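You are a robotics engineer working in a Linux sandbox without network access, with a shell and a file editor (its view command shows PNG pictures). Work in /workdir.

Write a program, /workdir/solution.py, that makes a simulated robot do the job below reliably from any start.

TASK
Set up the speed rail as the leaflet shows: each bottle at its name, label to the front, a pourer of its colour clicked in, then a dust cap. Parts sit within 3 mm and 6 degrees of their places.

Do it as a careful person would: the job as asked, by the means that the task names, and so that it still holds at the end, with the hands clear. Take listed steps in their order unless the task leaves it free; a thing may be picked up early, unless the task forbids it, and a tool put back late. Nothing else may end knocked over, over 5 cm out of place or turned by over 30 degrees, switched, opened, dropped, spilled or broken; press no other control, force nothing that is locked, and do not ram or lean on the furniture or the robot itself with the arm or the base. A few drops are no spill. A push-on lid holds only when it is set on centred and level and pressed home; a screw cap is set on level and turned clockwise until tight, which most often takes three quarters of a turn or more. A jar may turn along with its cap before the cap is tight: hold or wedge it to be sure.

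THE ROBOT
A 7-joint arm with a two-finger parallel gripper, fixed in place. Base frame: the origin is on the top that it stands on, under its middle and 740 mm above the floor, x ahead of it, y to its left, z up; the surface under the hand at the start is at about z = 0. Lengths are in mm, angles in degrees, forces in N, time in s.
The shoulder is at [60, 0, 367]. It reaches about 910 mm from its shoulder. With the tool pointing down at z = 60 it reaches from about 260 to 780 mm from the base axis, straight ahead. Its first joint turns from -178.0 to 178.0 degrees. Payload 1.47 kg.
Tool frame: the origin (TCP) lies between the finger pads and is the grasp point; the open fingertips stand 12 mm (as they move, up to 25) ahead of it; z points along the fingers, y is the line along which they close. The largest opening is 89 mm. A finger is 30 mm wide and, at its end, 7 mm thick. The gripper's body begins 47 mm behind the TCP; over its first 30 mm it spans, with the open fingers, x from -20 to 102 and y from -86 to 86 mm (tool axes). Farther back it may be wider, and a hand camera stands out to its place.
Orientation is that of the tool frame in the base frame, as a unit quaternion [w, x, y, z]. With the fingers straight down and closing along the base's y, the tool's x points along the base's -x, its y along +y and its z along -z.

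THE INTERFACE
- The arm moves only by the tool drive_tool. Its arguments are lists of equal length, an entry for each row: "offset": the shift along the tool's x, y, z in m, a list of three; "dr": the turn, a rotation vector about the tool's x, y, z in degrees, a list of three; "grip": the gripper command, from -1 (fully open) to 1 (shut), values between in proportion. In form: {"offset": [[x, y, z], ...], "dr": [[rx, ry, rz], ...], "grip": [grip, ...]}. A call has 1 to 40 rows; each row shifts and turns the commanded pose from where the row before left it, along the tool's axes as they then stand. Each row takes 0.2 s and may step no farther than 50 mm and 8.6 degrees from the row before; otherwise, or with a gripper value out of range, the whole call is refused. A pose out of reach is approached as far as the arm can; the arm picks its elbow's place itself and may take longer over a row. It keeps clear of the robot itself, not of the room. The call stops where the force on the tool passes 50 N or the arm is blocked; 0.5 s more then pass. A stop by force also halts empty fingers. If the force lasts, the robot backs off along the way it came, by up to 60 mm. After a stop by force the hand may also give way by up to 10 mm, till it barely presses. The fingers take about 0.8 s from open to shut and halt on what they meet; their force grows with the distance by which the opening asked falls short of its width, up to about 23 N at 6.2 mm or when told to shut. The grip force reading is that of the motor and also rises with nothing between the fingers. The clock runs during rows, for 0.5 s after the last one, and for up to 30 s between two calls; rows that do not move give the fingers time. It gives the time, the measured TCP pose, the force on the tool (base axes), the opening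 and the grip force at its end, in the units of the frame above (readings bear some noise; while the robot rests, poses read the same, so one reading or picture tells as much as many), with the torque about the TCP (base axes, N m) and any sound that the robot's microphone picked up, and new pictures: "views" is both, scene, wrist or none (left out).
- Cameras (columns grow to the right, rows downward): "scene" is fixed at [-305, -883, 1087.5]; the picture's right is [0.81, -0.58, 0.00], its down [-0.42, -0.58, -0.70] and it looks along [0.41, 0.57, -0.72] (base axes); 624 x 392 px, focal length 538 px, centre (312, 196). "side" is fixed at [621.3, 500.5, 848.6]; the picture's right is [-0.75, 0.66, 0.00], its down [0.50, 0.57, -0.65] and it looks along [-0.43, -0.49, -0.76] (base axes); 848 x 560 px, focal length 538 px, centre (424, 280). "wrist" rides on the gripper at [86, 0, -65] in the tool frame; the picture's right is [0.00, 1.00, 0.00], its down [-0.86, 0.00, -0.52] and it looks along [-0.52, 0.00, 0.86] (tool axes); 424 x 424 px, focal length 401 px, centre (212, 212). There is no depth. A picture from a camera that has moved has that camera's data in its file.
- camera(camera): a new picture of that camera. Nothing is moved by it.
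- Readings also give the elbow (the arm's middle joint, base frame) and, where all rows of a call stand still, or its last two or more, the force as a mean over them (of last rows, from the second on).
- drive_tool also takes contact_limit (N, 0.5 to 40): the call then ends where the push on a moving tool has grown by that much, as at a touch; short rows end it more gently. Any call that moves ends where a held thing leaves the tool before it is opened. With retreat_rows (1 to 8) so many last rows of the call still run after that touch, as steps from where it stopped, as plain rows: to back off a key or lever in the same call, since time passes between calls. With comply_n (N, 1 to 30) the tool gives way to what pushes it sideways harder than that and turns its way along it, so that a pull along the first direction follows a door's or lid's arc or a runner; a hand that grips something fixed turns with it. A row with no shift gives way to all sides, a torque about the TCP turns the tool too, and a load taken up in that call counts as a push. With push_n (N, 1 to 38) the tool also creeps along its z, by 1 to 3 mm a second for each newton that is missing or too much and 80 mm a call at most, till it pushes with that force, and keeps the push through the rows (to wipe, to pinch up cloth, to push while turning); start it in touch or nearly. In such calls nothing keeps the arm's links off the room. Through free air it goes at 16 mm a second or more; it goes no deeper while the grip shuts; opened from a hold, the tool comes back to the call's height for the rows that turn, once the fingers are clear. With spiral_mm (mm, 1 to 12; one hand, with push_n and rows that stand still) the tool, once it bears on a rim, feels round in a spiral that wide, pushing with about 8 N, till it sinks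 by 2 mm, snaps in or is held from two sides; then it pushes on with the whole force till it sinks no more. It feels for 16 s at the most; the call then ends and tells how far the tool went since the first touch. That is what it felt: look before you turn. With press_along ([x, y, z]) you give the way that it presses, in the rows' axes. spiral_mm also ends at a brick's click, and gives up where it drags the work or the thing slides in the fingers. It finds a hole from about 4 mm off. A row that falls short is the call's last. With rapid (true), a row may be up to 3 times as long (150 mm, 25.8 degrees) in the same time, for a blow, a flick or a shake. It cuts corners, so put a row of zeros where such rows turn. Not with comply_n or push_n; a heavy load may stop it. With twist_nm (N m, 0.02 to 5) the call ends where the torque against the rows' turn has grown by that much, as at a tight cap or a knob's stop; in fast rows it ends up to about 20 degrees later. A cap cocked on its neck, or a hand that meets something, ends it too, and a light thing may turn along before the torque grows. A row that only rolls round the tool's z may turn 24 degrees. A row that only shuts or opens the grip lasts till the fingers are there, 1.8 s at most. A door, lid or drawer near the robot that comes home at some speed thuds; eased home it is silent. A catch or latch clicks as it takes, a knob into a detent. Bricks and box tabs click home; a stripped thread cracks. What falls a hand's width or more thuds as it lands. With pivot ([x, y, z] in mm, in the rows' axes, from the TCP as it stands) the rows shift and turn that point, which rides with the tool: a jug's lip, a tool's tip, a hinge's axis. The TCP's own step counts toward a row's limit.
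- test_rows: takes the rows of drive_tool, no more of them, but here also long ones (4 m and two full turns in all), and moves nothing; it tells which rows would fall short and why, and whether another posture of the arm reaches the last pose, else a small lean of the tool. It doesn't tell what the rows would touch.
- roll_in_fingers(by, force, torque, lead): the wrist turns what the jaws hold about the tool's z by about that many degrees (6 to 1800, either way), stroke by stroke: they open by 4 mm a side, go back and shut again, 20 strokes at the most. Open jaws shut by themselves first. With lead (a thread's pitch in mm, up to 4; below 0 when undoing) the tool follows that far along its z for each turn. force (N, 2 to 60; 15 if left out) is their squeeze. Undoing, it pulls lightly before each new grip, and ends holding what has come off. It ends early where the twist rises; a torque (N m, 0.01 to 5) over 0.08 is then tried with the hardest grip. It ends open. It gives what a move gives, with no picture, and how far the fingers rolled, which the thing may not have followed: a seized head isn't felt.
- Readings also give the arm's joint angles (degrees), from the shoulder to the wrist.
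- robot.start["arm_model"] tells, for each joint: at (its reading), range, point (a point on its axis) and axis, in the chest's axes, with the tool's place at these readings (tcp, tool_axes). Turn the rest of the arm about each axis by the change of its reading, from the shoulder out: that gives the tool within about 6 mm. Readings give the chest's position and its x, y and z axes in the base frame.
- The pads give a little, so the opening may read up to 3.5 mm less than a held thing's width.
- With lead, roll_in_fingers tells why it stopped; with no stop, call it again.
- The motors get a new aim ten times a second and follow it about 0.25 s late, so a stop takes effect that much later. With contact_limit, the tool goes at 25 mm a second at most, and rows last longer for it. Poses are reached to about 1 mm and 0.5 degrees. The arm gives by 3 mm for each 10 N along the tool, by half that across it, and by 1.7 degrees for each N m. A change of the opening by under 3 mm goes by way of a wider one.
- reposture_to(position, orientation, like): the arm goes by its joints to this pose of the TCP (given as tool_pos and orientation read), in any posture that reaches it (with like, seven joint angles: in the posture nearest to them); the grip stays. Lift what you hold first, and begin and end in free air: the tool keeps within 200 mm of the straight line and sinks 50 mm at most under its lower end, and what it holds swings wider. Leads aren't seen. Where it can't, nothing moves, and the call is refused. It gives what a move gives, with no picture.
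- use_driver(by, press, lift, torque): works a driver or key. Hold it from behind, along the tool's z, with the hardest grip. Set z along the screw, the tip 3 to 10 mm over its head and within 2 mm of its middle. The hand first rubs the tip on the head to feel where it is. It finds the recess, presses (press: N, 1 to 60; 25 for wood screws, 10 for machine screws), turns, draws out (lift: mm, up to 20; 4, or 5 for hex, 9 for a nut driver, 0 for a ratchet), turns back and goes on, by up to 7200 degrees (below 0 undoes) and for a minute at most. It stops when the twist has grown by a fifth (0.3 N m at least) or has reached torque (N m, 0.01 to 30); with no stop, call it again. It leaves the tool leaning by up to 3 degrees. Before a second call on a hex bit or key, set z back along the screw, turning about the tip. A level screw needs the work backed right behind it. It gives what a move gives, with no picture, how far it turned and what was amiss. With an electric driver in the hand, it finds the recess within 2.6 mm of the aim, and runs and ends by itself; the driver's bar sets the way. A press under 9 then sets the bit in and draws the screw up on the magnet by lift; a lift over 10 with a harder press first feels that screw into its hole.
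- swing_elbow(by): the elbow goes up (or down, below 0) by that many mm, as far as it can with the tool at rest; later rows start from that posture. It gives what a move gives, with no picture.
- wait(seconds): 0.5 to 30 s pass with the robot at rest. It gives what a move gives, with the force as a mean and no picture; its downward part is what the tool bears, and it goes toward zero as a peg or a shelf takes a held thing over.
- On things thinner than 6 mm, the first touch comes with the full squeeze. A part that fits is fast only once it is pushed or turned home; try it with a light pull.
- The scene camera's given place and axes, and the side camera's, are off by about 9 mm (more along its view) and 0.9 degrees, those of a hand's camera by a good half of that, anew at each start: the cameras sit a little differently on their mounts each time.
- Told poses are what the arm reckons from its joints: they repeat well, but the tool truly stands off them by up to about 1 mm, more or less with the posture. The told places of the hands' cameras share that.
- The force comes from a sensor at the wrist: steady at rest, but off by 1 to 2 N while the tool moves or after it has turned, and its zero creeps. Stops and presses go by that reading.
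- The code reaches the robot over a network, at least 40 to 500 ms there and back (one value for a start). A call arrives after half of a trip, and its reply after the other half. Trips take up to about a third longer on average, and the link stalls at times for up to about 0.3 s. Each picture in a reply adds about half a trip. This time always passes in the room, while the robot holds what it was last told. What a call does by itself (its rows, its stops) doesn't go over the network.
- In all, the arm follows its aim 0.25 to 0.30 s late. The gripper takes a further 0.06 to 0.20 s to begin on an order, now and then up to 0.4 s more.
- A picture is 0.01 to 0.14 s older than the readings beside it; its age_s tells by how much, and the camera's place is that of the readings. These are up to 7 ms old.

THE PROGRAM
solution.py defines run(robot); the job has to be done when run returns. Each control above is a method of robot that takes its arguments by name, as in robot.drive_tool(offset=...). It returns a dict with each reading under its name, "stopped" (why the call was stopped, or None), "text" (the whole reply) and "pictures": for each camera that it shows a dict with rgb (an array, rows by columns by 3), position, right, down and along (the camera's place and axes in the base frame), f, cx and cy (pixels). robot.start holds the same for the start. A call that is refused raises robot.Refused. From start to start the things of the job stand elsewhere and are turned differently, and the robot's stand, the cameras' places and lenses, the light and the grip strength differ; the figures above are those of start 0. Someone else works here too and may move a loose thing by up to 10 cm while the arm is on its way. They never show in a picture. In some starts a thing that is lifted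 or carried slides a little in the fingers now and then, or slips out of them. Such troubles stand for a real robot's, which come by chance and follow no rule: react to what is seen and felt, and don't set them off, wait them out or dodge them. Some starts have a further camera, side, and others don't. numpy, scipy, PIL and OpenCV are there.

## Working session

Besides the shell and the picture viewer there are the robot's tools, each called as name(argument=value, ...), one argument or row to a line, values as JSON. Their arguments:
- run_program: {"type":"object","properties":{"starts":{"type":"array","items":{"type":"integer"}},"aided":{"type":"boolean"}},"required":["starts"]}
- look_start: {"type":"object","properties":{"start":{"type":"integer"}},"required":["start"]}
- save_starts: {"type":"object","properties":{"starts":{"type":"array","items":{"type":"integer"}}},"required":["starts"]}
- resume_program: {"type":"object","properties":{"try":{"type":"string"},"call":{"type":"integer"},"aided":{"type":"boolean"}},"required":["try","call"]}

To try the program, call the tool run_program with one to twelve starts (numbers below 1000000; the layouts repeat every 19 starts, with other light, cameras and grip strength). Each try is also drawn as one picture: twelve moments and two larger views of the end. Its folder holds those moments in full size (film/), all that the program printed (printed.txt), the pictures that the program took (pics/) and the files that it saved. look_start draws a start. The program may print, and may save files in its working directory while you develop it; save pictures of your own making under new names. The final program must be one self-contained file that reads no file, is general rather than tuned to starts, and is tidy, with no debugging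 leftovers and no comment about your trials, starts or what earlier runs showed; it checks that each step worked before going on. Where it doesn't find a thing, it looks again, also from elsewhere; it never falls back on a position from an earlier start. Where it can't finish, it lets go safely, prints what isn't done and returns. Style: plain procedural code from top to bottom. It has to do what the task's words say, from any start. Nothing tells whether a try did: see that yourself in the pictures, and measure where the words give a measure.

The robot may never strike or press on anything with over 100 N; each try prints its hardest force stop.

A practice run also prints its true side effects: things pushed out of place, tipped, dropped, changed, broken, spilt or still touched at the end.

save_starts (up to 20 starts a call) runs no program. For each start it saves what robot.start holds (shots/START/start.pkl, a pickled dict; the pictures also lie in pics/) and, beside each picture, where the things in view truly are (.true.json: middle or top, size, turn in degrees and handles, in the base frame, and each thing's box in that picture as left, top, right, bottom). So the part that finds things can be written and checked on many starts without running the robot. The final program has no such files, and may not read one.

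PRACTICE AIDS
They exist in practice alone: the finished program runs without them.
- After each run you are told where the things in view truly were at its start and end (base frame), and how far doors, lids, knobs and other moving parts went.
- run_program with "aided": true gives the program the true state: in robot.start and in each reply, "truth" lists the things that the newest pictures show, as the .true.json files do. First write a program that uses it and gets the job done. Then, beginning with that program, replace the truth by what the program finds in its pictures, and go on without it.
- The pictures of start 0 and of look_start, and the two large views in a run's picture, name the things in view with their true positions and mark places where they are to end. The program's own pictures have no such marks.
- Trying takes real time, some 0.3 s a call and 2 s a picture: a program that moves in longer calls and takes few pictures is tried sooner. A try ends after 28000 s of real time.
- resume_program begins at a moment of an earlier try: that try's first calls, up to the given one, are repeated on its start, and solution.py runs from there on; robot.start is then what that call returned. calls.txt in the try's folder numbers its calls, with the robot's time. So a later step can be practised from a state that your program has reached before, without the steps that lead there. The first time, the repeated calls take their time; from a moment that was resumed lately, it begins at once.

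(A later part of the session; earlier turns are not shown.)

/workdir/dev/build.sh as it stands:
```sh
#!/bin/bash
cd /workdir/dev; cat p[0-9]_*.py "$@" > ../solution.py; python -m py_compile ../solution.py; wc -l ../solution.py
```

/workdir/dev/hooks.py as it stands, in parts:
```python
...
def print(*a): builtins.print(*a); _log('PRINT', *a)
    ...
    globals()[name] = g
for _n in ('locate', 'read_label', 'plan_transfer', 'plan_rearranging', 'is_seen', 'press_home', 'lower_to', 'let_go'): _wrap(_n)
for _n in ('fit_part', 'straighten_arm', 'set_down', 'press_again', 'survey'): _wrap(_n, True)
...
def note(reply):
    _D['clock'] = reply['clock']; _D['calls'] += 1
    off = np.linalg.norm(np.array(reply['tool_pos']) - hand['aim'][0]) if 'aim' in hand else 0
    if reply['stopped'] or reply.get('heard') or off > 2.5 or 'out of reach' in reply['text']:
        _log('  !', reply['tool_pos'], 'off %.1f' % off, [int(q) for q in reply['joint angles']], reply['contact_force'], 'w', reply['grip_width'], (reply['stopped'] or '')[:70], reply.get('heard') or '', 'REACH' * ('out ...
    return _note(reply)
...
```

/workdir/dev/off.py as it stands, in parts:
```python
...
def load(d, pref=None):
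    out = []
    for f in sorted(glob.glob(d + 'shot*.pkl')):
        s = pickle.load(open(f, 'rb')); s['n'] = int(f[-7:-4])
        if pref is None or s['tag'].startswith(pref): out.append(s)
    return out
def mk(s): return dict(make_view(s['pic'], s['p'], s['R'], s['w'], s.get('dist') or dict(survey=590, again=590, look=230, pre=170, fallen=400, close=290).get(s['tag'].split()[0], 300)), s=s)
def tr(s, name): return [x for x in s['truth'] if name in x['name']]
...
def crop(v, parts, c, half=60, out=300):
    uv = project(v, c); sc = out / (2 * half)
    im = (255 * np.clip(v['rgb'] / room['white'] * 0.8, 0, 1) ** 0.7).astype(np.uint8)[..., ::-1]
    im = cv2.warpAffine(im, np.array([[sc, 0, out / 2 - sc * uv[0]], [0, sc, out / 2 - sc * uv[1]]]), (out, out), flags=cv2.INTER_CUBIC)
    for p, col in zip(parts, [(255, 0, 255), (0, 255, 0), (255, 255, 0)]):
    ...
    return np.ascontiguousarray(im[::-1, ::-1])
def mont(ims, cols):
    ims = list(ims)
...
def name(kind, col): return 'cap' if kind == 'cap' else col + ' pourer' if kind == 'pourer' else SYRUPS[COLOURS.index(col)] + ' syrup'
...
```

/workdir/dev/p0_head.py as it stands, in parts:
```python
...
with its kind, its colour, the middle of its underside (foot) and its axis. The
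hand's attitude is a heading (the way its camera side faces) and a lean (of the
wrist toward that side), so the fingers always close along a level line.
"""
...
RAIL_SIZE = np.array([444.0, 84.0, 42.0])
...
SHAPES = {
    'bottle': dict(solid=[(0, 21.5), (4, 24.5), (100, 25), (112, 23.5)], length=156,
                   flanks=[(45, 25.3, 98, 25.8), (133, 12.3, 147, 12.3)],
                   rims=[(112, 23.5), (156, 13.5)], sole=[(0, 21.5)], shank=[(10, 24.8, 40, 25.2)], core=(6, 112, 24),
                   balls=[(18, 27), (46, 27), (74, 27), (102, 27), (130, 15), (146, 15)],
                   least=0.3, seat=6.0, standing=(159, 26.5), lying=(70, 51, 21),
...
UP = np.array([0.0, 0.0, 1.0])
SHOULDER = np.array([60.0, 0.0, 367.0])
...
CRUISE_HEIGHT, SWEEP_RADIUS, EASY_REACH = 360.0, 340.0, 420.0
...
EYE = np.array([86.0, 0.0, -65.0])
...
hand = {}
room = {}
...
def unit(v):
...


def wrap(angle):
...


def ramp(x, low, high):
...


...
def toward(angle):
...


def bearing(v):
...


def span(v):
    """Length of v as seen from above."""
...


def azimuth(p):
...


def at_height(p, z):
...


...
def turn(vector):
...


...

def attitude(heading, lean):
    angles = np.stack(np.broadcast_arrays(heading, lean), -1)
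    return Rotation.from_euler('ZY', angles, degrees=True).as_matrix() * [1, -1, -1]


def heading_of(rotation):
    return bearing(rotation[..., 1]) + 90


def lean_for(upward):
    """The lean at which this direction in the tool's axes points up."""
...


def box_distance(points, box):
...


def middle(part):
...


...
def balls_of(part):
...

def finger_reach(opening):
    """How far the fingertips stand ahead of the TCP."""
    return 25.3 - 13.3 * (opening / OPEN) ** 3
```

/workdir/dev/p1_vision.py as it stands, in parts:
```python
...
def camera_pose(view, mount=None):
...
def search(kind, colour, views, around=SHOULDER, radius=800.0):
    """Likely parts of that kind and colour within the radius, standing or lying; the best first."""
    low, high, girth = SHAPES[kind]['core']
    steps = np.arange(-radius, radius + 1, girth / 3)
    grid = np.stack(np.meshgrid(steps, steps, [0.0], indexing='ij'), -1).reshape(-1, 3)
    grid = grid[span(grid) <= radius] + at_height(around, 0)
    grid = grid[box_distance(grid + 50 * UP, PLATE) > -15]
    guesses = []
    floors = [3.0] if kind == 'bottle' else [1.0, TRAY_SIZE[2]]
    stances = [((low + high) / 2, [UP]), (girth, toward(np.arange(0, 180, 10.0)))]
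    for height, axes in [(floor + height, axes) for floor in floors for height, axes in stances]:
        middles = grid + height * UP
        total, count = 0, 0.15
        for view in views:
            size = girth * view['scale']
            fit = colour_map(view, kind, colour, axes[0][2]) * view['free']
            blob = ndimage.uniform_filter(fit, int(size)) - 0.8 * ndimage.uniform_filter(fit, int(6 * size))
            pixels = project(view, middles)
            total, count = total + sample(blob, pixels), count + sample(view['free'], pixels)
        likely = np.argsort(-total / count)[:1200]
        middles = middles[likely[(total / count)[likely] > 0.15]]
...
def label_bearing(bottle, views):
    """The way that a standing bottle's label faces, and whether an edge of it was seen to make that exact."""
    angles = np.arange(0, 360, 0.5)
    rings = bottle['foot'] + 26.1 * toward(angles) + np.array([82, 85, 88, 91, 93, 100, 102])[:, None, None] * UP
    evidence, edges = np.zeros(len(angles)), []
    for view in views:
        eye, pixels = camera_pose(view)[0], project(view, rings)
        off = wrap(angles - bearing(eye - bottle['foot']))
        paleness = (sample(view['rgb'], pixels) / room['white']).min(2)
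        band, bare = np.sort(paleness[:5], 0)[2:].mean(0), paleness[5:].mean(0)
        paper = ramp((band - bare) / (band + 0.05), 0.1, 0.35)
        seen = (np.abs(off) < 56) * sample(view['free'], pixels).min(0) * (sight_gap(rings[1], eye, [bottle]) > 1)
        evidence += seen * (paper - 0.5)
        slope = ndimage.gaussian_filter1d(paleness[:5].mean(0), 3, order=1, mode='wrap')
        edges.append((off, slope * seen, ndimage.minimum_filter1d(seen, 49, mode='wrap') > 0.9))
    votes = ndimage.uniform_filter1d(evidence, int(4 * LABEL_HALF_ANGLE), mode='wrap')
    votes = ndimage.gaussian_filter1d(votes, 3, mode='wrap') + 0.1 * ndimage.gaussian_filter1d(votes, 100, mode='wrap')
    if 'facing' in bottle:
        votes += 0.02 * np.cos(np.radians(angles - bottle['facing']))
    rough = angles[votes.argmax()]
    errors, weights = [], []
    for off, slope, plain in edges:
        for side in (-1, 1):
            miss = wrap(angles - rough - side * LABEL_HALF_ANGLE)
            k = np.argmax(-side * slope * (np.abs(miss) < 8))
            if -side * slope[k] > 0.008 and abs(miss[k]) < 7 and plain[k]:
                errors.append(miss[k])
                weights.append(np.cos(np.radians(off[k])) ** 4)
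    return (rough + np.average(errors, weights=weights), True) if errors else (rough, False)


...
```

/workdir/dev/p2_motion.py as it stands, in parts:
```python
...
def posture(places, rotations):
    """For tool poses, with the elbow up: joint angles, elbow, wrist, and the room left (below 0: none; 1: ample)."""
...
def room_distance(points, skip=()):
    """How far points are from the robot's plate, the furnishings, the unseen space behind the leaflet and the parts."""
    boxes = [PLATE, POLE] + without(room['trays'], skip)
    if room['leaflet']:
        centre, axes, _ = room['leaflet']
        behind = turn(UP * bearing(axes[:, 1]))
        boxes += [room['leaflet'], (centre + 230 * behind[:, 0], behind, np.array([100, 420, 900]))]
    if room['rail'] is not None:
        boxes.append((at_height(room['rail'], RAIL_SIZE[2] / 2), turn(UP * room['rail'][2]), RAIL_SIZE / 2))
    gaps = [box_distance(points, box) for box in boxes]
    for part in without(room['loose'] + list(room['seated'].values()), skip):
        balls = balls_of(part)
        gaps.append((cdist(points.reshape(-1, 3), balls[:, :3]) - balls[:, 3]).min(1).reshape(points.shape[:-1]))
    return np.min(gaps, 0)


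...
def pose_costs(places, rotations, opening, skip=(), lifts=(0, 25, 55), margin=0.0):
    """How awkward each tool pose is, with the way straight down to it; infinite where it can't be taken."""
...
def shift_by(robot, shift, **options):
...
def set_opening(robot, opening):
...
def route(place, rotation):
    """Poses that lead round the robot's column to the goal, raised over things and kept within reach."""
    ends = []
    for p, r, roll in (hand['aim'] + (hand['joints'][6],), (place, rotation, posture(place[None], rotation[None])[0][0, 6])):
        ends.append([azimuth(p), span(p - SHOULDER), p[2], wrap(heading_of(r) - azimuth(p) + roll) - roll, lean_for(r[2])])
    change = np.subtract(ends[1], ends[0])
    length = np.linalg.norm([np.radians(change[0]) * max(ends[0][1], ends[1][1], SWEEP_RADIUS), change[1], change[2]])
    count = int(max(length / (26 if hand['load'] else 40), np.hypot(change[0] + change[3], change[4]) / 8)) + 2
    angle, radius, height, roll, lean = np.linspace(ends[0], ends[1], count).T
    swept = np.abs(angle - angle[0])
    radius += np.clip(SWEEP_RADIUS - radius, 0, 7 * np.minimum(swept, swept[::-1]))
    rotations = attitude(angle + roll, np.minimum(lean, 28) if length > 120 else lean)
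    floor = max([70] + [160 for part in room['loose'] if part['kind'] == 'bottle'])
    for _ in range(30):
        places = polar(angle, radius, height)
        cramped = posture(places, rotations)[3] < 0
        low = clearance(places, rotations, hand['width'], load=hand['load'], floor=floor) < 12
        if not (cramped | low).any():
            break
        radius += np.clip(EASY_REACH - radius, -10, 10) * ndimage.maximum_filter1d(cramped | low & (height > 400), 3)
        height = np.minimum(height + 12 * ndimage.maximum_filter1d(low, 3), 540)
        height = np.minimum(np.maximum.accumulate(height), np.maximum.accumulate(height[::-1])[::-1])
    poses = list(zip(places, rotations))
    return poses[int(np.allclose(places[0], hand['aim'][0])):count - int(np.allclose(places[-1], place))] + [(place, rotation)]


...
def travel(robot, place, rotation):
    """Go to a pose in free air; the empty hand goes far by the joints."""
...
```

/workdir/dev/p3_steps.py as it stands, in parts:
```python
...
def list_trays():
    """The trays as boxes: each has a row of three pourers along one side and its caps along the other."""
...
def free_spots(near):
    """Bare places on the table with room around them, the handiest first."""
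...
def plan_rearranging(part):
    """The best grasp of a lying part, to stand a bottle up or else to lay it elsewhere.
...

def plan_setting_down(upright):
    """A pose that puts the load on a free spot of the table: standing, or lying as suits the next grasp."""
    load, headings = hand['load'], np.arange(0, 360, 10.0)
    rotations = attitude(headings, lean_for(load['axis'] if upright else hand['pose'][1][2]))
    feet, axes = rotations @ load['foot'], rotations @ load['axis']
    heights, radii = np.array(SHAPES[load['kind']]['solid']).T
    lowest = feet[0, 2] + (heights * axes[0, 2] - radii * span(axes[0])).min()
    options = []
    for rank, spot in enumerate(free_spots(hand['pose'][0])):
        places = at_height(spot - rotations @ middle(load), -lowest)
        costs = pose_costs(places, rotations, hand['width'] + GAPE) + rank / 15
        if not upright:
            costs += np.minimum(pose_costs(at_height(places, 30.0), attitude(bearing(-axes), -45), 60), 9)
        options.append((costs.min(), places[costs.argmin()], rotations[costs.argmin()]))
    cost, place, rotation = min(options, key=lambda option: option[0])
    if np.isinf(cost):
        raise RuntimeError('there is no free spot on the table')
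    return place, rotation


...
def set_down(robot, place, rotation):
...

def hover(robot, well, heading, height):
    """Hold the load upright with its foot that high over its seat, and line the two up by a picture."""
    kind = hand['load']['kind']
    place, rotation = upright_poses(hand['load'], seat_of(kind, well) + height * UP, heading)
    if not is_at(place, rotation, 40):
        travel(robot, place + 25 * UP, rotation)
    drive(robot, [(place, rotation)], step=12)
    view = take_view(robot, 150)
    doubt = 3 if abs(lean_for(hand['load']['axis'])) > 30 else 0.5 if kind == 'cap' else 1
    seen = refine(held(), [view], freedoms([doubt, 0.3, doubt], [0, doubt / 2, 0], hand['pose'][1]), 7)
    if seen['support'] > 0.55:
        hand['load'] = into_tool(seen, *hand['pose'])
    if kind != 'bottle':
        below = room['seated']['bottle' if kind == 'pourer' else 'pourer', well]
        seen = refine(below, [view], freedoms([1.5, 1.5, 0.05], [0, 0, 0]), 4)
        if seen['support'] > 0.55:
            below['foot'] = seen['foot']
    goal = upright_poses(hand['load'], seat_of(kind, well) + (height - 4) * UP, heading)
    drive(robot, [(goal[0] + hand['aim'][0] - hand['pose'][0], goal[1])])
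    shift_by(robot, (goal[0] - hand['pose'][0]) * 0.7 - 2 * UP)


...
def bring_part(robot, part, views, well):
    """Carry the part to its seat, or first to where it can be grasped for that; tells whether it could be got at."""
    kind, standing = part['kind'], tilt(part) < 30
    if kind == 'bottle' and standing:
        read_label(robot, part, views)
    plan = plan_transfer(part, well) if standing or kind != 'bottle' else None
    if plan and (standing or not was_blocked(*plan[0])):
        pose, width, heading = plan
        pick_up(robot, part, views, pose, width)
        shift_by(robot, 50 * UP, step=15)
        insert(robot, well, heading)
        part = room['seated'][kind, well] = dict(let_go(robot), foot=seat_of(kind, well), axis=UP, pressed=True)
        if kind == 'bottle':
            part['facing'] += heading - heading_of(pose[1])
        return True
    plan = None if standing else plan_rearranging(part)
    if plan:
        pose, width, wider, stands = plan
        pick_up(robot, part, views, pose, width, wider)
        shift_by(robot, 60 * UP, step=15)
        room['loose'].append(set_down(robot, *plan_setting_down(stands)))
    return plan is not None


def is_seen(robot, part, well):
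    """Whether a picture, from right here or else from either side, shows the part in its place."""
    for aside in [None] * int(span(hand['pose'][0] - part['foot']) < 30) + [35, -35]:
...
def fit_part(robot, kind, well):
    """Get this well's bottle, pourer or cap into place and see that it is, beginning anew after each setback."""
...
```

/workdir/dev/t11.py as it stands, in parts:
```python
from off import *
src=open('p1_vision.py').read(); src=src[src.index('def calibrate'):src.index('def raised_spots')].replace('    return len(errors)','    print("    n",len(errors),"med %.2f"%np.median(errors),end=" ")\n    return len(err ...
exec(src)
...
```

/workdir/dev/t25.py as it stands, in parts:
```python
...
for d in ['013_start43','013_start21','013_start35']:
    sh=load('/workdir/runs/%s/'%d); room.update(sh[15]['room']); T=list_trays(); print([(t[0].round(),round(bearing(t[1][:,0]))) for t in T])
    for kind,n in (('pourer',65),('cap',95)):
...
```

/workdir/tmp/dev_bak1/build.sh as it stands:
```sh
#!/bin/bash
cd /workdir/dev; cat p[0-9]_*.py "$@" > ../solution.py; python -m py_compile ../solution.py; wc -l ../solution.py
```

```bash
cd /workdir/dev; cat > ed.py <<'E'
def sub(f, a, b):
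    s=open(f).read(); assert s.count(a)==1,(f,a,s.count(a)); open(f,'w').write(s.replace(a,b))
def between(f, a, b, new):
    s=open(f).read(); i=s.index(a); j=s.index(b,i) if b else len(s); open(f,'w').write(s[:i]+new+s[j:])
E
cat > t30.py <<'E'
from off import *
D=pickle.load(open('/workdir/tmp/L.pkl','rb')); E=[];N=[]
for d,s,p,f in D:
    room['trays']=[]; room.update(s['room']); L,ex=label_bearing(p,[mk(s)]); e=wrap(L-f)
    (E if ex else N).append(e)
    if ex and abs(e)>2: print(d[-8:],s['n'],round(e,1))
    if not ex and s['dist']==250 and abs(abs(wrap(bearing(camera_pose(mk(s))[0]-p['foot'])-f))-66.7)<25: print('inexact',d[-8:],s['n'],round(e))
E=np.array(E); print(len(E),E.mean(),E.std(),np.sort(np.abs(E))[-10:],len(N))
E
python t30.py | tail -1; python - <<'E'
from ed import *
f='p1_vision.py'
sub(f,"[82, 85, 88, 91, 93, 100, 102]","[81, 86, 90, 92, 94, 99, 101]")
sub(f,'''        band, bare = np.sort(paleness[:5], 0)[2:].mean(0), paleness[5:].mean(0)
        paper = ramp((band - bare) / (band + 0.05), 0.1, 0.35)
''','''        paper = ramp(paleness[3:5].mean(0) - paleness[5:].mean(0), 0.08, 0.22)
''')
sub(f,"slope[k] > 0.008","slope[k] > 0.015")
E
python t30.py
```

```text
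486 0.08209876543210538 1.5276021846966015 [ 1.7  1.7  1.7  1.7  1.8  1.8  2.2  2.3  4.7 29.3] 362
_start0/ 48 2.2
start35/ 45 2.3
start19/ 36 4.7
inexact start19/ 66 1
inexact start19/ 96 2
inexact start19/ 102 2
inexact start19/ 114 1
inexact start19/ 116 0
inexact start19/ 154 -2
inexact start19/ 177 0
inexact start19/ 207 0
inexact start19/ 209 1
inexact start41/ 150 0
inexact start41/ 169 0
inexact start42/ 105 0
inexact start42/ 160 -2
inexact start48/ 136 0
inexact start48/ 161 0
inexact start48/ 238 0
549 0.14408014571949768 0.7311857033194596 [1.7 1.7 1.7 1.7 1.7 1.8 1.8 2.2 2.3 4.7] 299
```

```bash
cd /workdir/dev; cat > t31.py <<'E'
from off import *
D=pickle.load(open('/workdir/tmp/L.pkl','rb')); ims=[]
for d,s,p,f in D:
    if (d[-8:],s['n']) not in (('start19/',36),('start19/',96),('start42/',160),('start35/',45)): continue
    room['trays']=[]; room.update(s['room']); v=mk(s); L,ex=label_bearing(p,[v]); print(d,s['n'],wrap(L-f),ex,s['w'],wrap(bearing(camera_pose(v)[0]-p['foot'])-f),p['foot'],tr(s,name('bottle',p['colour']))[0]['centre'])
    ims.append(crop(v,[p],p['foot']+85*UP,110,300))
mont(ims,4)
E
python t31.py
```

```text
/workdir/runs/012_start35/ 45 0.7999999999999545 True 88.8 52.91112457041487 [ 397.04 -383.54   -0.5 ] [397.0, -384.0, 78.0]
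/workdir/runs/013_start19/ 36 6.5 False 88.7 -173.96635034794866 [ 384.11 -368.37   -0.46] [385.0, -367.0, 78.0]
/workdir/runs/013_start35/ 45 2.2999999999999545 True 88.8 28.991685937613056 [ 74.89 419.52  -0.88] [75.0, 419.0, 78.0]
/workdir/runs/014_start19/ 36 6.5 False 88.7 -173.8038612801414 [ 384.31 -368.     -0.62] [385.0, -367.0, 78.0]
/workdir/runs/017_start19/ 36 4.7000000000000455 True 88.7 -23.393175225357 [ 288. -379.    0.] [288.0, -379.0, 78.0]
/workdir/runs/017_start19/ 96 1.5 False 43.2 68.31904151976414 [251.9  -64.97   6.01] [252.0, -64.0, 84.0]
/workdir/runs/017_start19/ 96 1.2999999999999545 True 43.2 58.61368119504627 [ 254.26 -136.59    6.01] [255.0, -136.0, 84.0]
/workdir/runs/017_start42/ 160 0.7999999999999545 True 34.8 57.96346233721158 [297.85  11.62   6.02] [298.0, 12.0, 84.0]
/workdir/runs/017_start42/ 160 -1.5 False 34.8 66.67369253923522 [289.21  83.85   6.01] [289.0, 85.0, 84.0]
/workdir/runs/017_start42/ 160 -0.20000000000004547 True 34.8 45.06225102847267 [305.62 -60.62   6.  ] [306.0, -60.0, 84.0]
```

View /workdir/tmp/m.png

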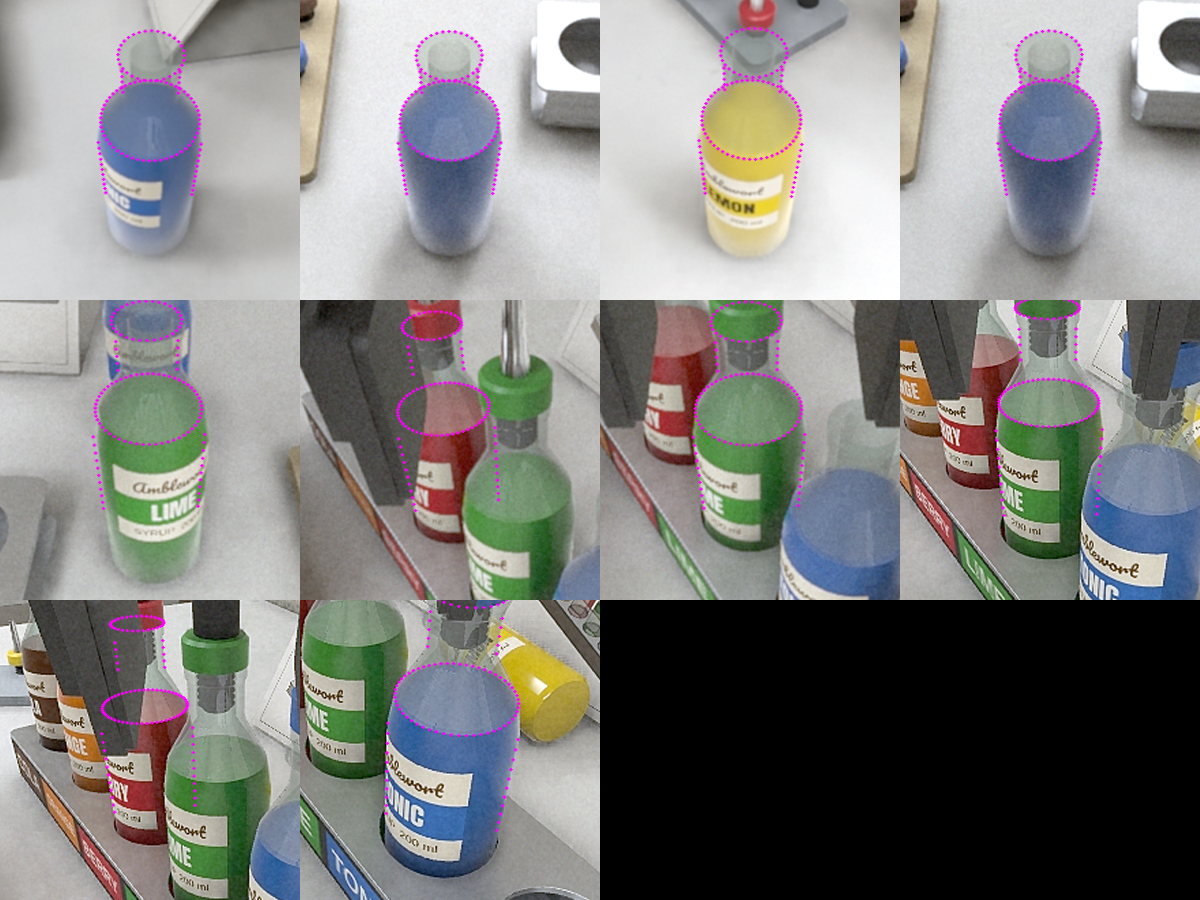

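```bash
cd /workdir/dev; cat > t32.py <<'E'
from off import *
for d in sorted(glob.glob('/workdir/runs/%s*/'%sys.argv[1])):
    sh=load(d); C=[l.split()[-1] for l in open(d+'calls.txt')]
    o=np.array([np.array(s['pic']['position'])-s['p']-s['R']@EYE for s in sh]); e=np.linalg.norm(o-np.median(o,0),axis=1)
    k=np.array([C[s['call']-3]=='reposture_to' for s in sh])
    print(d[-12:],np.percentile(e[k],[50,90,100]),np.percentile(e[~k],[50,90,100]),e[35].round(2))
E
python t32.py 017; grep "v3[5-9]" ../runs/017_start19/log.txt | cut -c1-170
```

```text
017_start19/ [2.29 3.   3.2 ] [1.52 2.57 3.29] 2.91
017_start41/ [0.55 0.83 1.28] [0.44 0.82 1.3 ] 0.29
017_start42/ [0.64 0.79 0.89] [0.43 0.81 1.21] 0.19
017_start44/ [0.58 0.75 1.57] [0.39 0.7  1.07] 0.75
017_start45/ [0.6  0.92 1.64] [0.42 0.8  1.67] 0.42
017_start48/ [1.88 2.58 3.17] [1.23 2.3  3.76] 0.67
  280 c150 locate [, bottle, 3] -> [green bottle [287.9, -380.2, 0.4] t0 b0 s0.91/0.84, [v34, v35]]
  284 c153   refine read_label [v34, v35, v36] green bottle [287.9, -380.4, 0.4] t0 b0 s0.94/0.78 moved [-0.0, -0.1, -0.0]
  284 c153 read_label [, green bottle [287.9, -380.4, 0.4] t0 b0 s0.94/0.78, [v34, v35]] -> True
  296 c160   refine pick_up [v37] green bottle [288.2, -379.5, 0.3] t0 b0 s0.81/0.88 moved [0.3, 0.9, -0.0]
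  312 c169   refine hover [v38] green bottle [254.2, -135.2, 56.4] t0 b42 s0.82/0.89 moved [-0.8, 0.1, 0.3]
  321 c175   refine is_seen [v39] green bottle [254.2, -135.7, 6.7] t0 b0 s0.73/0.89 moved [-0.4, -0.6, 0.7]
```

```bash
cd /workdir; grep -h "plan_rearr" runs/01[47]*/log.txt | cut -c1-175; python dev/shots.py 017_start19 3 1 190 191 192 193; grep -h "locate" runs/017_start19/log.txt | tail -4 | cut -c1-140;  grep -h "parts" runs/017_start19/log.txt | tail -1
```

```text
  315 c154 plan_rearranging [yellow bottle [115.8, 257.8, 23.6] t90 b86 s0.89/0.91] -> [[[120.0, 324.6, 29.2], h86/l22], 51, 0.0, False]
  380 c185 plan_rearranging [yellow bottle [19.7, 240.5, 25.0] t91 b89 s0.88/0.90] -> [[[20.5, 307.4, 29.9], h89/l22], 51, 0.0, False]
  417 c200 plan_rearranging [yellow bottle [72.9, 445.0, 26.2] t92 b-179 s0.84/0.81] -> [[[0.8, 443.1, 30.5], h1/l-38], 51, 0.0, True]
  455 c215 plan_rearranging [yellow bottle [73.3, 444.9, 26.3] t92 b-178 s0.84/0.81] -> [[[1.2, 443.0, 30.2], h2/l-38], 51, 0.0, True]
  539 c249 plan_rearranging [yellow bottle [-9.7, 479.1, 27.3] t92 b-167 s0.89/0.80] -> [[[-80.0, 463.5, 31.0], h13/l-38], 51, 0.0, True]
  812 c387 plan_rearranging [brown pourer [378.9, -183.0, 13.9] t90 b173 s0.86/0.80] -> [[[352.1, -179.5, 31.4], h-19/l12], 27.5, 6.0, False]
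  784 c456 plan_rearranging [brown pourer [345.1, -138.9, 14.3] t90 b-161 s0.89/0.77] -> [[[318.8, -148.0, 33.1], h19/l22], 27.5, 0.0, False]
  249 c114 plan_rearranging [blue bottle [369.2, -94.3, 27.0] t92 b5 s0.88/0.86] -> [[[439.0, -88.8, 26.0], h-175/l-0], 51, 0.0, False]
  292 c129 plan_rearranging [blue bottle [532.4, -226.9, 27.6] t92 b-120 s0.87/0.87] -> [[[496.3, -289.3, 30.9], h60/l-38], 51, 0.0, True]
  365 c161 plan_rearranging [blue bottle [571.0, -191.5, 27.1] t92 b-177 s0.86/0.95] -> [[[481.3, -197.2, 30.0], h27/l-38], 51, 12.0, False]
  390 c173 plan_rearranging [blue bottle [575.1, -172.3, 27.6] t92 b-166 s0.86/0.94] -> [[[488.3, -195.5, 30.6], h38/l-38], 51, 12.0, False]
  420 c187 plan_rearranging [blue bottle [574.0, -149.8, 27.1] t92 b-152 s0.86/0.92] -> [[[494.7, -192.1, 30.1], h52/l-38], 51, 12.0, False]
  444 c199 plan_rearranging [blue bottle [569.0, -131.2, 28.3] t92 b-140 s0.93/0.91] -> [[[513.6, -180.7, 31.7], h64/l-45], 51, 12.0, False]
  481 c214 plan_rearranging [blue bottle [509.1, -236.2, 28.2] t92 b-112 s0.86/0.89] -> [[[482.2, -303.0, 31.5], h68/l-38], 51, 0.0, True]
  823 c389 plan_rearranging [red pourer [448.1, 315.3, 15.2] t90 b-82 s0.90/0.87] -> [[[450.4, 293.2, 33.8], h-70/l-38], 27.5, 6.0, False]
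  845 c400 plan_rearranging [red pourer [447.1, 314.2, 13.8] t90 b-78 s0.90/0.75] -> [[[451.2, 295.5, 32.0], h-78/l-45], 27.5, 0.0, False]
 1337 c672 plan_rearranging [black cap [406.6, -44.8, 10.8] t92 b151 s0.54/0.94] -> [[[387.7, -34.6, 31.0], h-29/l12], 18.5, 0.0, False]
  375 c192 plan_rearranging [yellow bottle [126.9, 394.0, 37.9] t91 b-55 s0.91/0.62] -> [[[169.3, 334.4, 42.5], h125/l22], 51, 0.0, False]
  391 c202 plan_rearranging [yellow bottle [192.3, 302.0, 37.3] t91 b126 s0.88/0.85] -> [[[152.3, 357.1, 40.7], h126/l12], 51, 0.0, False]
  458 c233 plan_rearranging [yellow bottle [-20.4, 318.5, 26.6] t92 b79 s0.86/0.88] -> [[[-7.6, 385.4, 29.1], h79/l12], 51, 0.0, False]
  490 c248 plan_rearranging [yellow bottle [135.9, 509.5, 27.7] t92 b170 s0.85/0.88] -> [[[65.0, 521.9, 31.0], h-10/l-38], 51, 0.0, True]
  635 c323 plan_rearranging [red pourer [244.0, 356.7, 26.5] t89 b134 s0.90/0.83] -> [[[219.1, 378.5, 39.4], h44/l12], 66, 0.0, False]
  932 c495 plan_rearranging [yellow pourer [357.0, 245.7, 14.9] t90 b-145 s0.85/0.91] -> [[[334.1, 229.8, 33.5], h35/l22], 27.5, 0.0, False]
 1290 c680 plan_rearranging [black cap [80.0, 205.4, 9.6] t90 b99 s0.70/0.89] -> [[[74.3, 239.5, 30.3], h87/l12], 18.5, 6.0, False]
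  632 c334 plan_rearranging [blue pourer [338.9, -59.6, 14.3] t90 b90 s0.88/0.83] -> [[[334.4, -26.6, 28.4], h0/l22], 66, 0.0, False]
  388 c217 plan_rearranging [yellow bottle [115.7, 258.0, 23.5] t90 b86 s0.89/0.91] -> [[[120.0, 324.8, 29.2], h86/l22], 51, 0.0, False]
  428 c238 plan_rearranging [yellow bottle [203.6, 478.6, 25.8] t91 b171 s0.88/0.80] -> [[[132.5, 490.5, 30.5], h-9/l-38], 51, 0.0, True]
 1444 c859 plan_rearranging [black cap [396.6, 14.6, 9.3] t88 b57 s0.71/0.97] -> [[[398.5, 17.6, 30.2], h-123/l-12], 18.5, 0.0, False]
 1515 c900 plan_rearranging [black cap [432.9, 21.8, 9.2] t90 b-116 s0.62/0.91] -> None
 1536 c911 plan_rearranging [black cap [432.8, 22.2, 8.9] t89 b-116 s0.63/0.96] -> None
 1712 c1021 plan_rearranging [black cap [433.1, 22.1, 9.7] t90 b-116 s0.62/0.92] -> None
 1766 c1055 plan_rearranging [black cap [433.6, 21.9, 9.5] t91 b-116 s0.65/0.91] -> None
  438 c257 plan_rearranging [orange bottle [377.8, 104.3, 26.3] t92 b85 s0.87/0.72] -> [[[383.5, 176.1, 30.2], h-95/l-38], 51, 0.0, True]
  925 c585 plan_rearranging [brown pourer [358.8, -132.3, 13.6] t90 b128 s0.90/0.75] -> [[[341.5, -110.5, 32.2], h-52/l22], 27.5, 0.0, False]
  404 c213 plan_rearranging [yellow bottle [434.0, -7.4, 22.3] t87 b80 s0.81/0.54] -> None
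  520 c285 plan_rearranging [yellow bottle [439.2, -5.5, 27.1] t92 b88 s0.83/0.86] -> None
  222 c120 plan_rearranging [orange bottle [463.4, -10.0, 26.5] t90 b122 s0.92/0.82] -> [[[425.4, 51.3, 32.1], h-58/l-38], 51, 0.0, True]
  946 c637 plan_rearranging [brown pourer [418.6, 115.4, 13.2] t85 b27 s0.85/0.96] -> [[[441.3, 126.9, 30.2], h-177/l-0], 27.5, 12.0, False]
  581 c314 plan_rearranging [yellow bottle [227.1, 320.4, 26.4] t92 b-126 s0.93/0.78] -> [[[185.0, 261.5, 28.8], h54/l15], 51, 0.0, False]
  620 c335 plan_rearranging [yellow bottle [-16.8, 536.0, 27.7] t92 b-11 s0.87/0.86] -> [[[54.0, 522.8, 31.4], h169/l-38], 51, 0.0, True]
 1127 c652 plan_rearranging [yellow pourer [288.3, 317.3, 15.0] t91 b-164 s0.87/0.83] -> [[[257.4, 305.3, 27.3], h106/l15], 66, 0.0, False]
 1227 c708 plan_rearranging [yellow pourer [421.9, 18.2, 5.2] t68 b-37 s0.81/0.96] -> None
 1280 c743 plan_rearranging [yellow pourer [422.2, 18.3, 6.5] t68 b-37 s0.81/0.96] -> None
  788 c486 plan_rearranging [orange pourer [103.0, 261.0, 6.0] t69 b157 s0.88/0.86] -> [[[73.1, 269.3, 31.8], h67/l22], 66, 0.0, False]
 1515 c900 locate [, cap, 4] -> [black cap [432.9, 21.8, 9.2] t90 b-116 s0.62/0.91, [v189, v190, v191]]
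 1536 c911 locate [, cap, 5] -> [black cap [432.8, 22.2, 8.9] t89 b-116 s0.63/0.96, [v192, v193, v194]]
 1712 c1021 locate [, cap, 4] -> [black cap [433.1, 22.1, 9.7] t90 b-116 s0.62/0.92, [v220, v221, v222]]
 1766 c1055 locate [, cap, 5] -> [black cap [433.6, 21.9, 9.5] t91 b-116 s0.65/0.91, [v233, v234, v235]]
 1746 c1044 parts [black cap [415.2, -15.0, 8.7] t90 b64 s0.80/0.90]
```

View /workdir/runs/017_start19/film.png

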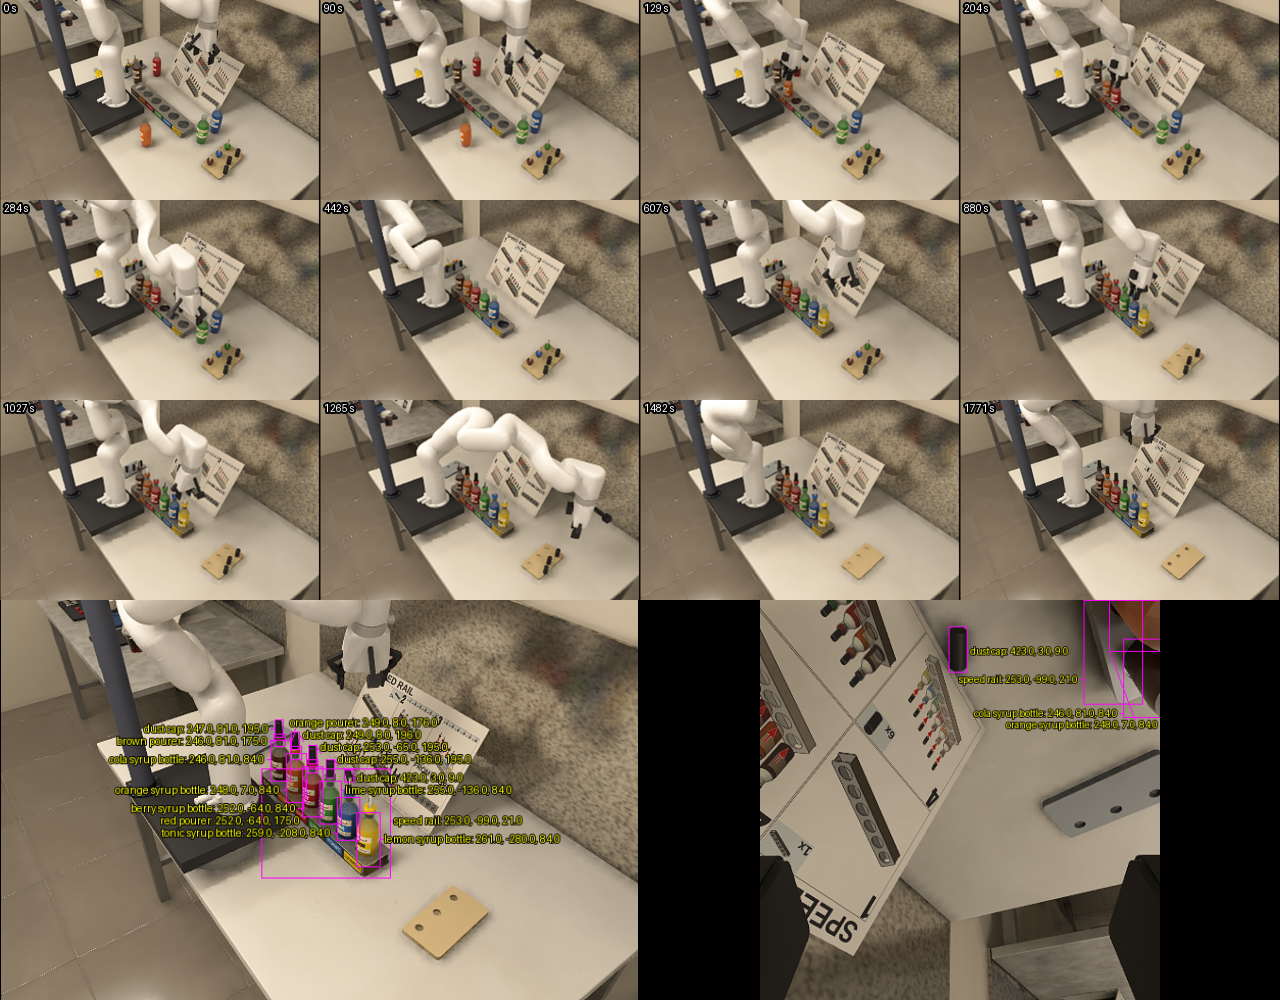

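```bash
cd /workdir/dev; python - <<'E'
from ed import *
f='p0_head.py'
between(f,'def attitude','def heading_of','''def attitude(heading, lean, cant=0.0):
    angles = np.stack(np.broadcast_arrays(heading, cant, lean), -1)
    return Rotation.from_euler('ZXY', angles, degrees=True).as_matrix() * [1, -1, -1]


''')
sub(f,'''hand's attitude is a heading (the way its camera side faces) and a lean (of the
wrist toward that side), so the fingers always close along a level line.''','''hand's attitude is a heading (the way its camera side faces), a lean (of the
wrist toward that side) and a cant (sideways); in grasps it has no cant.''')
sub(f,'''def finger_reach''','''def rail_box(rail):
    return at_height(rail, RAIL_SIZE[2] / 2), turn(UP * rail[2]), RAIL_SIZE / 2


def finger_reach''')
f='p2_motion.py'
sub(f,"boxes.append((at_height(room['rail'], RAIL_SIZE[2] / 2), turn(UP * room['rail'][2]), RAIL_SIZE / 2))","boxes.append(rail_box(room['rail']))")
between(f,'    ends = []\n','    floor = max(','''    ends, last_roll = [], posture(place[None], rotation[None])[0][0, 6]
    for p, r, roll in ((*hand['aim'], hand['joints'][6]), (place, rotation, last_roll)):
        ends.append([azimuth(p), span(p - SHOULDER), p[2], wrap(heading_of(r) - azimuth(p) + roll) - roll,
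                     lean_for(r[2]), -np.degrees(np.arcsin(r[2, 1]))])
    change = np.subtract(ends[1], ends[0])
    length = np.linalg.norm([np.radians(change[0]) * max(ends[0][1], ends[1][1], SWEEP_RADIUS), *change[1:3]])
    turning = np.linalg.norm([change[0] + change[3], *change[4:]])
    count = int(max(length / (26 if hand['load'] else 40), turning / 8)) + 2
    angle, radius, height, roll, lean, cant = np.linspace(*ends, count).T
    swept = np.abs(angle - angle[0])
    radius += np.clip(SWEEP_RADIUS - radius, 0, 7 * np.minimum(swept, swept[::-1]))
    rotations = attitude(angle + roll, np.minimum(lean, 28) if length > 120 else lean, cant)
''')
f='p1_vision.py'
sub(f,'''    stances = [((low + high) / 2, [UP]), (girth, toward(np.arange(0, 180, 10.0)))]
''','''    on_rail = RAIL_SIZE[2] * (box_distance(grid + UP, rail_box(room['rail'])) < 0)
    stances = [((low + high) / 2, [UP]), (girth + on_rail, toward(np.arange(0, 180, 10.0)))]
''')
sub(f,"        middles = grid + height * UP\n","        middles = at_height(grid, height)\n")
f='p3_steps.py'
sub(f,'''def plan_setting_down''','''def plan_shove(part):
    """A stroke of the shut fingers that shoves the part toward a free spot: (place, rotation, shift), or None."""
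    centre, balls = middle(part), balls_of(part)
    goal, height = free_spots(centre)[0], max(min(centre[2], part['foot'][2]) - 7, 2.5)
    rotations = attitude(*np.mgrid[0:360:15, -30:31:10, -24:25:12].reshape(3, -1))
    tips = rotations[:, :, 2] * finger_reach(0) - np.outer(np.abs(rotations[:, 2, :2]) @ [15, 7], UP)
    strokes = product(toward(bearing(part['axis']) + np.arange(0, 360, 10.0)), (30, 70, 140))
    for way, length in sorted(strokes, key=lambda stroke: span(centre + stroke[0] * stroke[1] - goal)):
        passage = balls[:, :3] + way * np.linspace(0, length, 8)[:, None, None]
        gaps = (room_distance(passage, [part]) - balls[:, 3]).min(1)
        if gaps.min() < min(gaps[0], 0) - 4:
            continue
        behind = ((centre - balls[:, :3]) @ way + balls[:, 3]).max() + 20
        for aside in (0, -7, 7):
            start, shift = at_height(centre - behind * way + aside * np.cross(UP, way), height), (length + 20) * way
            if room_distance(start + 4 * UP + np.outer([0, 0.5, 1], shift), [part]).min() < 7:
                continue
            costs = sum(pose_costs(start - tips + share * shift, rotations, 0, [part] if share else [])
                        for share in (0, 0.5, 1))
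            if np.isfinite(costs.min()):
                return start - tips[costs.argmin()], rotations[costs.argmin()], shift
    return None


def plan_setting_down''')
sub(f,'''def hover''','''def shove(robot, part, place, rotation, shift):
    set_opening(robot, 0)
    travel(robot, place + 55 * UP, rotation)
    if shift_by(robot, -55 * UP, contact_limit=5) or hand['pose'][0][2] < place[2] + 3:
        shift_by(robot, UP)
        shift_by(robot, shift, contact_limit=10)
        shift_by(robot, -3 * unit(shift))
        part['foot'] = part['foot'] + 0.7 * at_height(hand['pose'][0] - place, 0)
    shift_by(robot, 55 * UP, step=20)


def hover''')
sub(f,'''        room['loose'].append(set_down(robot, *plan_setting_down(stands)))
    return plan''','''        room['loose'].append(set_down(robot, *plan_setting_down(stands)))
        return True
    plan = plan_shove(part)
    if plan:
        shove(robot, part, *plan)
    return plan''')
sub('hooks.py',"'plan_rearranging', ","'plan_rearranging', 'plan_shove', ")
E
./build.sh hooks.py; cat > t33.py <<'E'
from off import *
import collections
rng=np.random.default_rng(int(sys.argv[1])); C=collections.defaultdict(collections.Counter); TT=[]
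for d in sys.argv[2:]:
    sh=load('/workdir/runs/%s/'%d); room.update(sh[15]['room']); T=list_trays(); V=[mk(s) for s in sh[:8]]
    for kind,n in (('bottle',36),('pourer',65),('cap',95)):
        room.update(sh[n]['room']); room.update(trays=T,blocked=[],views=V); L=list(room['loose'])
        c,a,h=room['leaflet']; walls=dict(back=(rail_box(room['rail'])[0]+rail_box(room['rail'])[1][:,1]*42,room['rail'][2]+90),leaf=(c-a[:,1]*h[1],bearing(a[:,1])+180))
        for nm,(c,b) in walls.items():
          for flush in (1,0):
            for k in range(2):
                r=SHAPES[kind]['core'][2]+(kind=='bottle'); ax=toward(b+90+180*rng.integers(2)+(0. if flush else rng.uniform(-1,1)*(35 if kind=='bottle' else 90)))
                m=at_height(c+toward(b+90)*rng.uniform(-170,170)+toward(b)*60,r)
                p=dict(kind=kind,colour='red',axis=ax,foot=m-ax*sum(SHAPES[kind]['core'][:2])/2); room['loose']=L
                gap=lambda:(room_distance(balls_of(p)[:,:3])-balls_of(p)[:,3]).min()
                if gap()<-1: continue
                while gap()>-0.5: p['foot']=p['foot']-toward(b)*0.7
                room['loose']=L+[p]; t=time.time()
                if plan_rearranging(p): res='grasp'
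                else:
                    pl=plan_shove(p); res=pl and 'shove%d'%round(span(pl[2])); TT.append(time.time()-t)
                C[kind,nm,flush][res]+=1
for k,v in C.items(): print(k,dict(v))
print(np.percentile(TT,[50,90,100]))
E
python t33.py 0 013_start43 013_start21 > ../tmp/a.txt & python t33.py 1 013_start35 013_start32; wait; cat ../tmp/a.txt
```

```text
1449 ../solution.py
('bottle', 'back', 1) {'shove90': 2, 'shove160': 2}
('bottle', 'back', 0) {'shove160': 1, 'grasp': 3}
('bottle', 'leaf', 1) {'shove160': 4}
('bottle', 'leaf', 0) {'shove160': 3, 'grasp': 1}
('pourer', 'back', 1) {'grasp': 4}
('pourer', 'back', 0) {'grasp': 4}
('pourer', 'leaf', 1) {'shove160': 4}
('pourer', 'leaf', 0) {'grasp': 3, 'shove160': 1}
('cap', 'back', 1) {'grasp': 4}
('cap', 'back', 0) {'grasp': 4}
('cap', 'leaf', 1) {'grasp': 1, 'shove160': 3}
('cap', 'leaf', 0) {'grasp': 4}
[ 2.49  5.82 14.08]
('bottle', 'back', 1) {'shove160': 2, 'shove90': 1}
('bottle', 'back', 0) {'grasp': 2, 'shove160': 2}
('bottle', 'leaf', 1) {'shove160': 3}
('bottle', 'leaf', 0) {'grasp': 2, 'shove160': 1}
('pourer', 'back', 1) {'grasp': 3, 'shove160': 1}
('pourer', 'back', 0) {'grasp': 3, 'shove90': 1}
('pourer', 'leaf', 1) {'shove160': 3, 'grasp': 1}
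('pourer', 'leaf', 0) {'grasp': 3, 'shove160': 1}
('cap', 'back', 1) {'grasp': 4}
('cap', 'back', 0) {'grasp': 2, 'shove90': 2}
('cap', 'leaf', 1) {'shove160': 4}
('cap', 'leaf', 0) {'grasp': 2, 'shove160': 2}
[ 2.55  9.13 11.36]
```

```bash
cd /workdir/dev; cat > mkresume.py <<'E'
# usage: python mkresume.py TRY:SHOT:kind/well,kind/well ...   builds a solution that restores the room by the clock and fits those parts
from off import *
import base64
S=[]
for a in sys.argv[1:]:
    d,n,jobs=a.split(':'); d='/workdir/runs/%s/'%d; s=pickle.load(open(d+'shot%03d.pkl'%int(n),'rb'))
    C=[l.split() for l in open(d+'calls.txt') if l.split()[-1]=='camera'][int(n)-1]
    S.append((float(C[1]),s['room'],[(j.split('/')[0],int(j.split('/')[1])) for j in jobs.split(',')])); print(d,'call',C[0])
open('resume.py','w').write('''
import base64
def run(robot):
    _, state, jobs = min(pickle.loads(base64.b64decode(%r)), key=lambda s: abs(s[0] - robot.start['clock']))
    hand.update(grip=-1.0, load=None, heard=''); room.update(state, stale=True); note(robot.start)
    for kind, well in jobs: print(kind, well, fit_part(robot, kind, well))
'''%base64.b64encode(pickle.dumps(S)))
os.system('./build.sh hooks.py resume.py')
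E
for r in 42:"bottle, 5" 45:"pourer, 5" 19:"cap, 4" 41:"cap, 0"; do grep "locate \[, ${r#*:}" ../runs/017_start${r%:*}/log.txt | cut -c1-130; done
```

```text
  317 c172 locate [, bottle, 5] -> [yellow bottle [77.8, 279.9, 0.3] t0 b0 s0.91/0.91, [v39, v40]]
  404 c213 locate [, bottle, 5] -> [yellow bottle [434.0, -7.4, 22.3] t87 b80 s0.81/0.54, [v51, v52]]
  520 c285 locate [, bottle, 5] -> [yellow bottle [439.2, -5.5, 27.1] t92 b88 s0.83/0.86, [v70, v71]]
 1070 c618 locate [, pourer, 5] -> [yellow pourer [239.9, 419.1, 3.7] t0 b0 s0.71/0.94, [v162, v163]]
 1127 c652 locate [, pourer, 5] -> [yellow pourer [288.3, 317.3, 15.0] t91 b-164 s0.87/0.83, [v173, v174]]
 1162 c670 locate [, pourer, 5] -> [yellow pourer [464.8, 355.4, 14.4] t90 b130 s0.87/0.90, [v176, v177]]
 1227 c708 locate [, pourer, 5] -> [yellow pourer [421.9, 18.2, 5.2] t68 b-37 s0.81/0.96, [v187, v188]]
 1280 c743 locate [, pourer, 5] -> [yellow pourer [422.2, 18.3, 6.5] t68 b-37 s0.81/0.96, [v197, v198]]
 1444 c859 locate [, cap, 4] -> [black cap [396.6, 14.6, 9.3] t88 b57 s0.71/0.97, [v178, v179]]
 1515 c900 locate [, cap, 4] -> [black cap [432.9, 21.8, 9.2] t90 b-116 s0.62/0.91, [v189, v190, v191]]
 1712 c1021 locate [, cap, 4] -> [black cap [433.1, 22.1, 9.7] t90 b-116 s0.62/0.92, [v220, v221, v222]]
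 1435 c938 locate [, cap, 0] -> [black cap [284.2, -25.9, 0.5] t0 b0 s0.49/0.94, [v221, v222]]
 1440 c942 locate [, cap, 0] -> [black cap [283.5, -25.6, -0.0] t0 b0 s0.48/0.93, [v223, v224]]
```

```bash
cd /workdir/dev; python mkresume.py 017_start42:52:bottle/5 017_start45:188:pourer/5 017_start19:191:cap/4,cap/5 017_start41:222:cap/0
```

```text
1455 ../solution.py
/workdir/runs/017_start42/ call 212
/workdir/runs/017_start45/ call 707
/workdir/runs/017_start19/ call 899
/workdir/runs/017_start41/ call 937
```

resume_program(
  try="017_start42",
  call=212,
  aided=true,
)

```text
start 42: the program ran to its end; ended at 483 s after 50 calls; force stops 0; side effects: none; picture: runs/018_start42/film.png
truly, at the start (base frame, mm): speed rail middle [293.0, 48.0, 21.0], turned -84.0 degrees; cola syrup bottle middle [287.0, 330.0, 78.0], turned -76.0 degrees; dust cap middle [243.0, -414.0, 33.0], turned -123.0 degrees; orange syrup bottle middle [113.0, -199.0, 78.0], turned -127.0 degrees; dust cap middle [200.0, 468.0, 33.0], turned -115.0 degrees; berry syrup bottle middle [448.0, 335.0, 78.0], turned -95.0 degrees; dust cap middle [255.0, 428.0, 33.0], turned 17.0 degrees; lime syrup bottle middle [287.0, -230.0, 78.0], turned -59.0 degrees; dust cap middle [318.0, -389.0, 33.0], turned -84.0 degrees; tonic syrup bottle middle [427.0, -228.0, 78.0], turned -93.0 degrees; dust cap middle [395.0, -398.0, 33.0], turned -46.0 degrees; lemon syrup bottle middle [77.0, 280.0, 78.0], turned -120.0 degrees; dust cap middle [308.0, 417.0, 33.0], turned -115.0 degrees; brown pourer middle [253.0, -343.0, 37.0], turned -174.0 degrees; orange pourer middle [331.0, 465.0, 37.0], turned 155.0 degrees; red pourer middle [222.0, 516.0, 37.0], turned 155.0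 degrees
truly, at the end (base frame, mm): speed rail middle [293.0, 48.0, 21.0], turned -84.0 degrees; cola syrup bottle middle [287.0, 330.0, 78.0], turned -76.0 degrees; dust cap middle [243.0, -414.0, 33.0], turned -123.0 degrees; orange syrup bottle middle [282.0, 155.0, 84.0], turned -83.0 degrees; dust cap middle [200.0, 468.0, 33.0], turned -115.0 degrees; berry syrup bottle middle [289.0, 84.0, 84.0], turned -84.0 degrees; dust cap middle [255.0, 428.0, 33.0], turned 17.0 degrees; lime syrup bottle middle [297.0, 12.0, 84.0], turned -83.0 degrees; dust cap middle [318.0, -389.0, 33.0], turned -84.0 degrees; tonic syrup bottle middle [305.0, -60.0, 84.0], turned -84.0 degrees; dust cap middle [395.0, -398.0, 33.0], turned -46.0 degrees; lemon syrup bottle middle [314.0, -131.0, 84.0], turned -84.0 degrees; dust cap middle [308.0, 417.0, 33.0], turned -115.0 degrees; brown pourer middle [253.0, -343.0, 37.0], turned -174.0 degrees; orange pourer middle [331.0, 465.0, 37.0], turned 155.0 degrees; red pourer middle [222.0, 516.0, 37.0], turned 155.0 degrees
bottle 5 True
```

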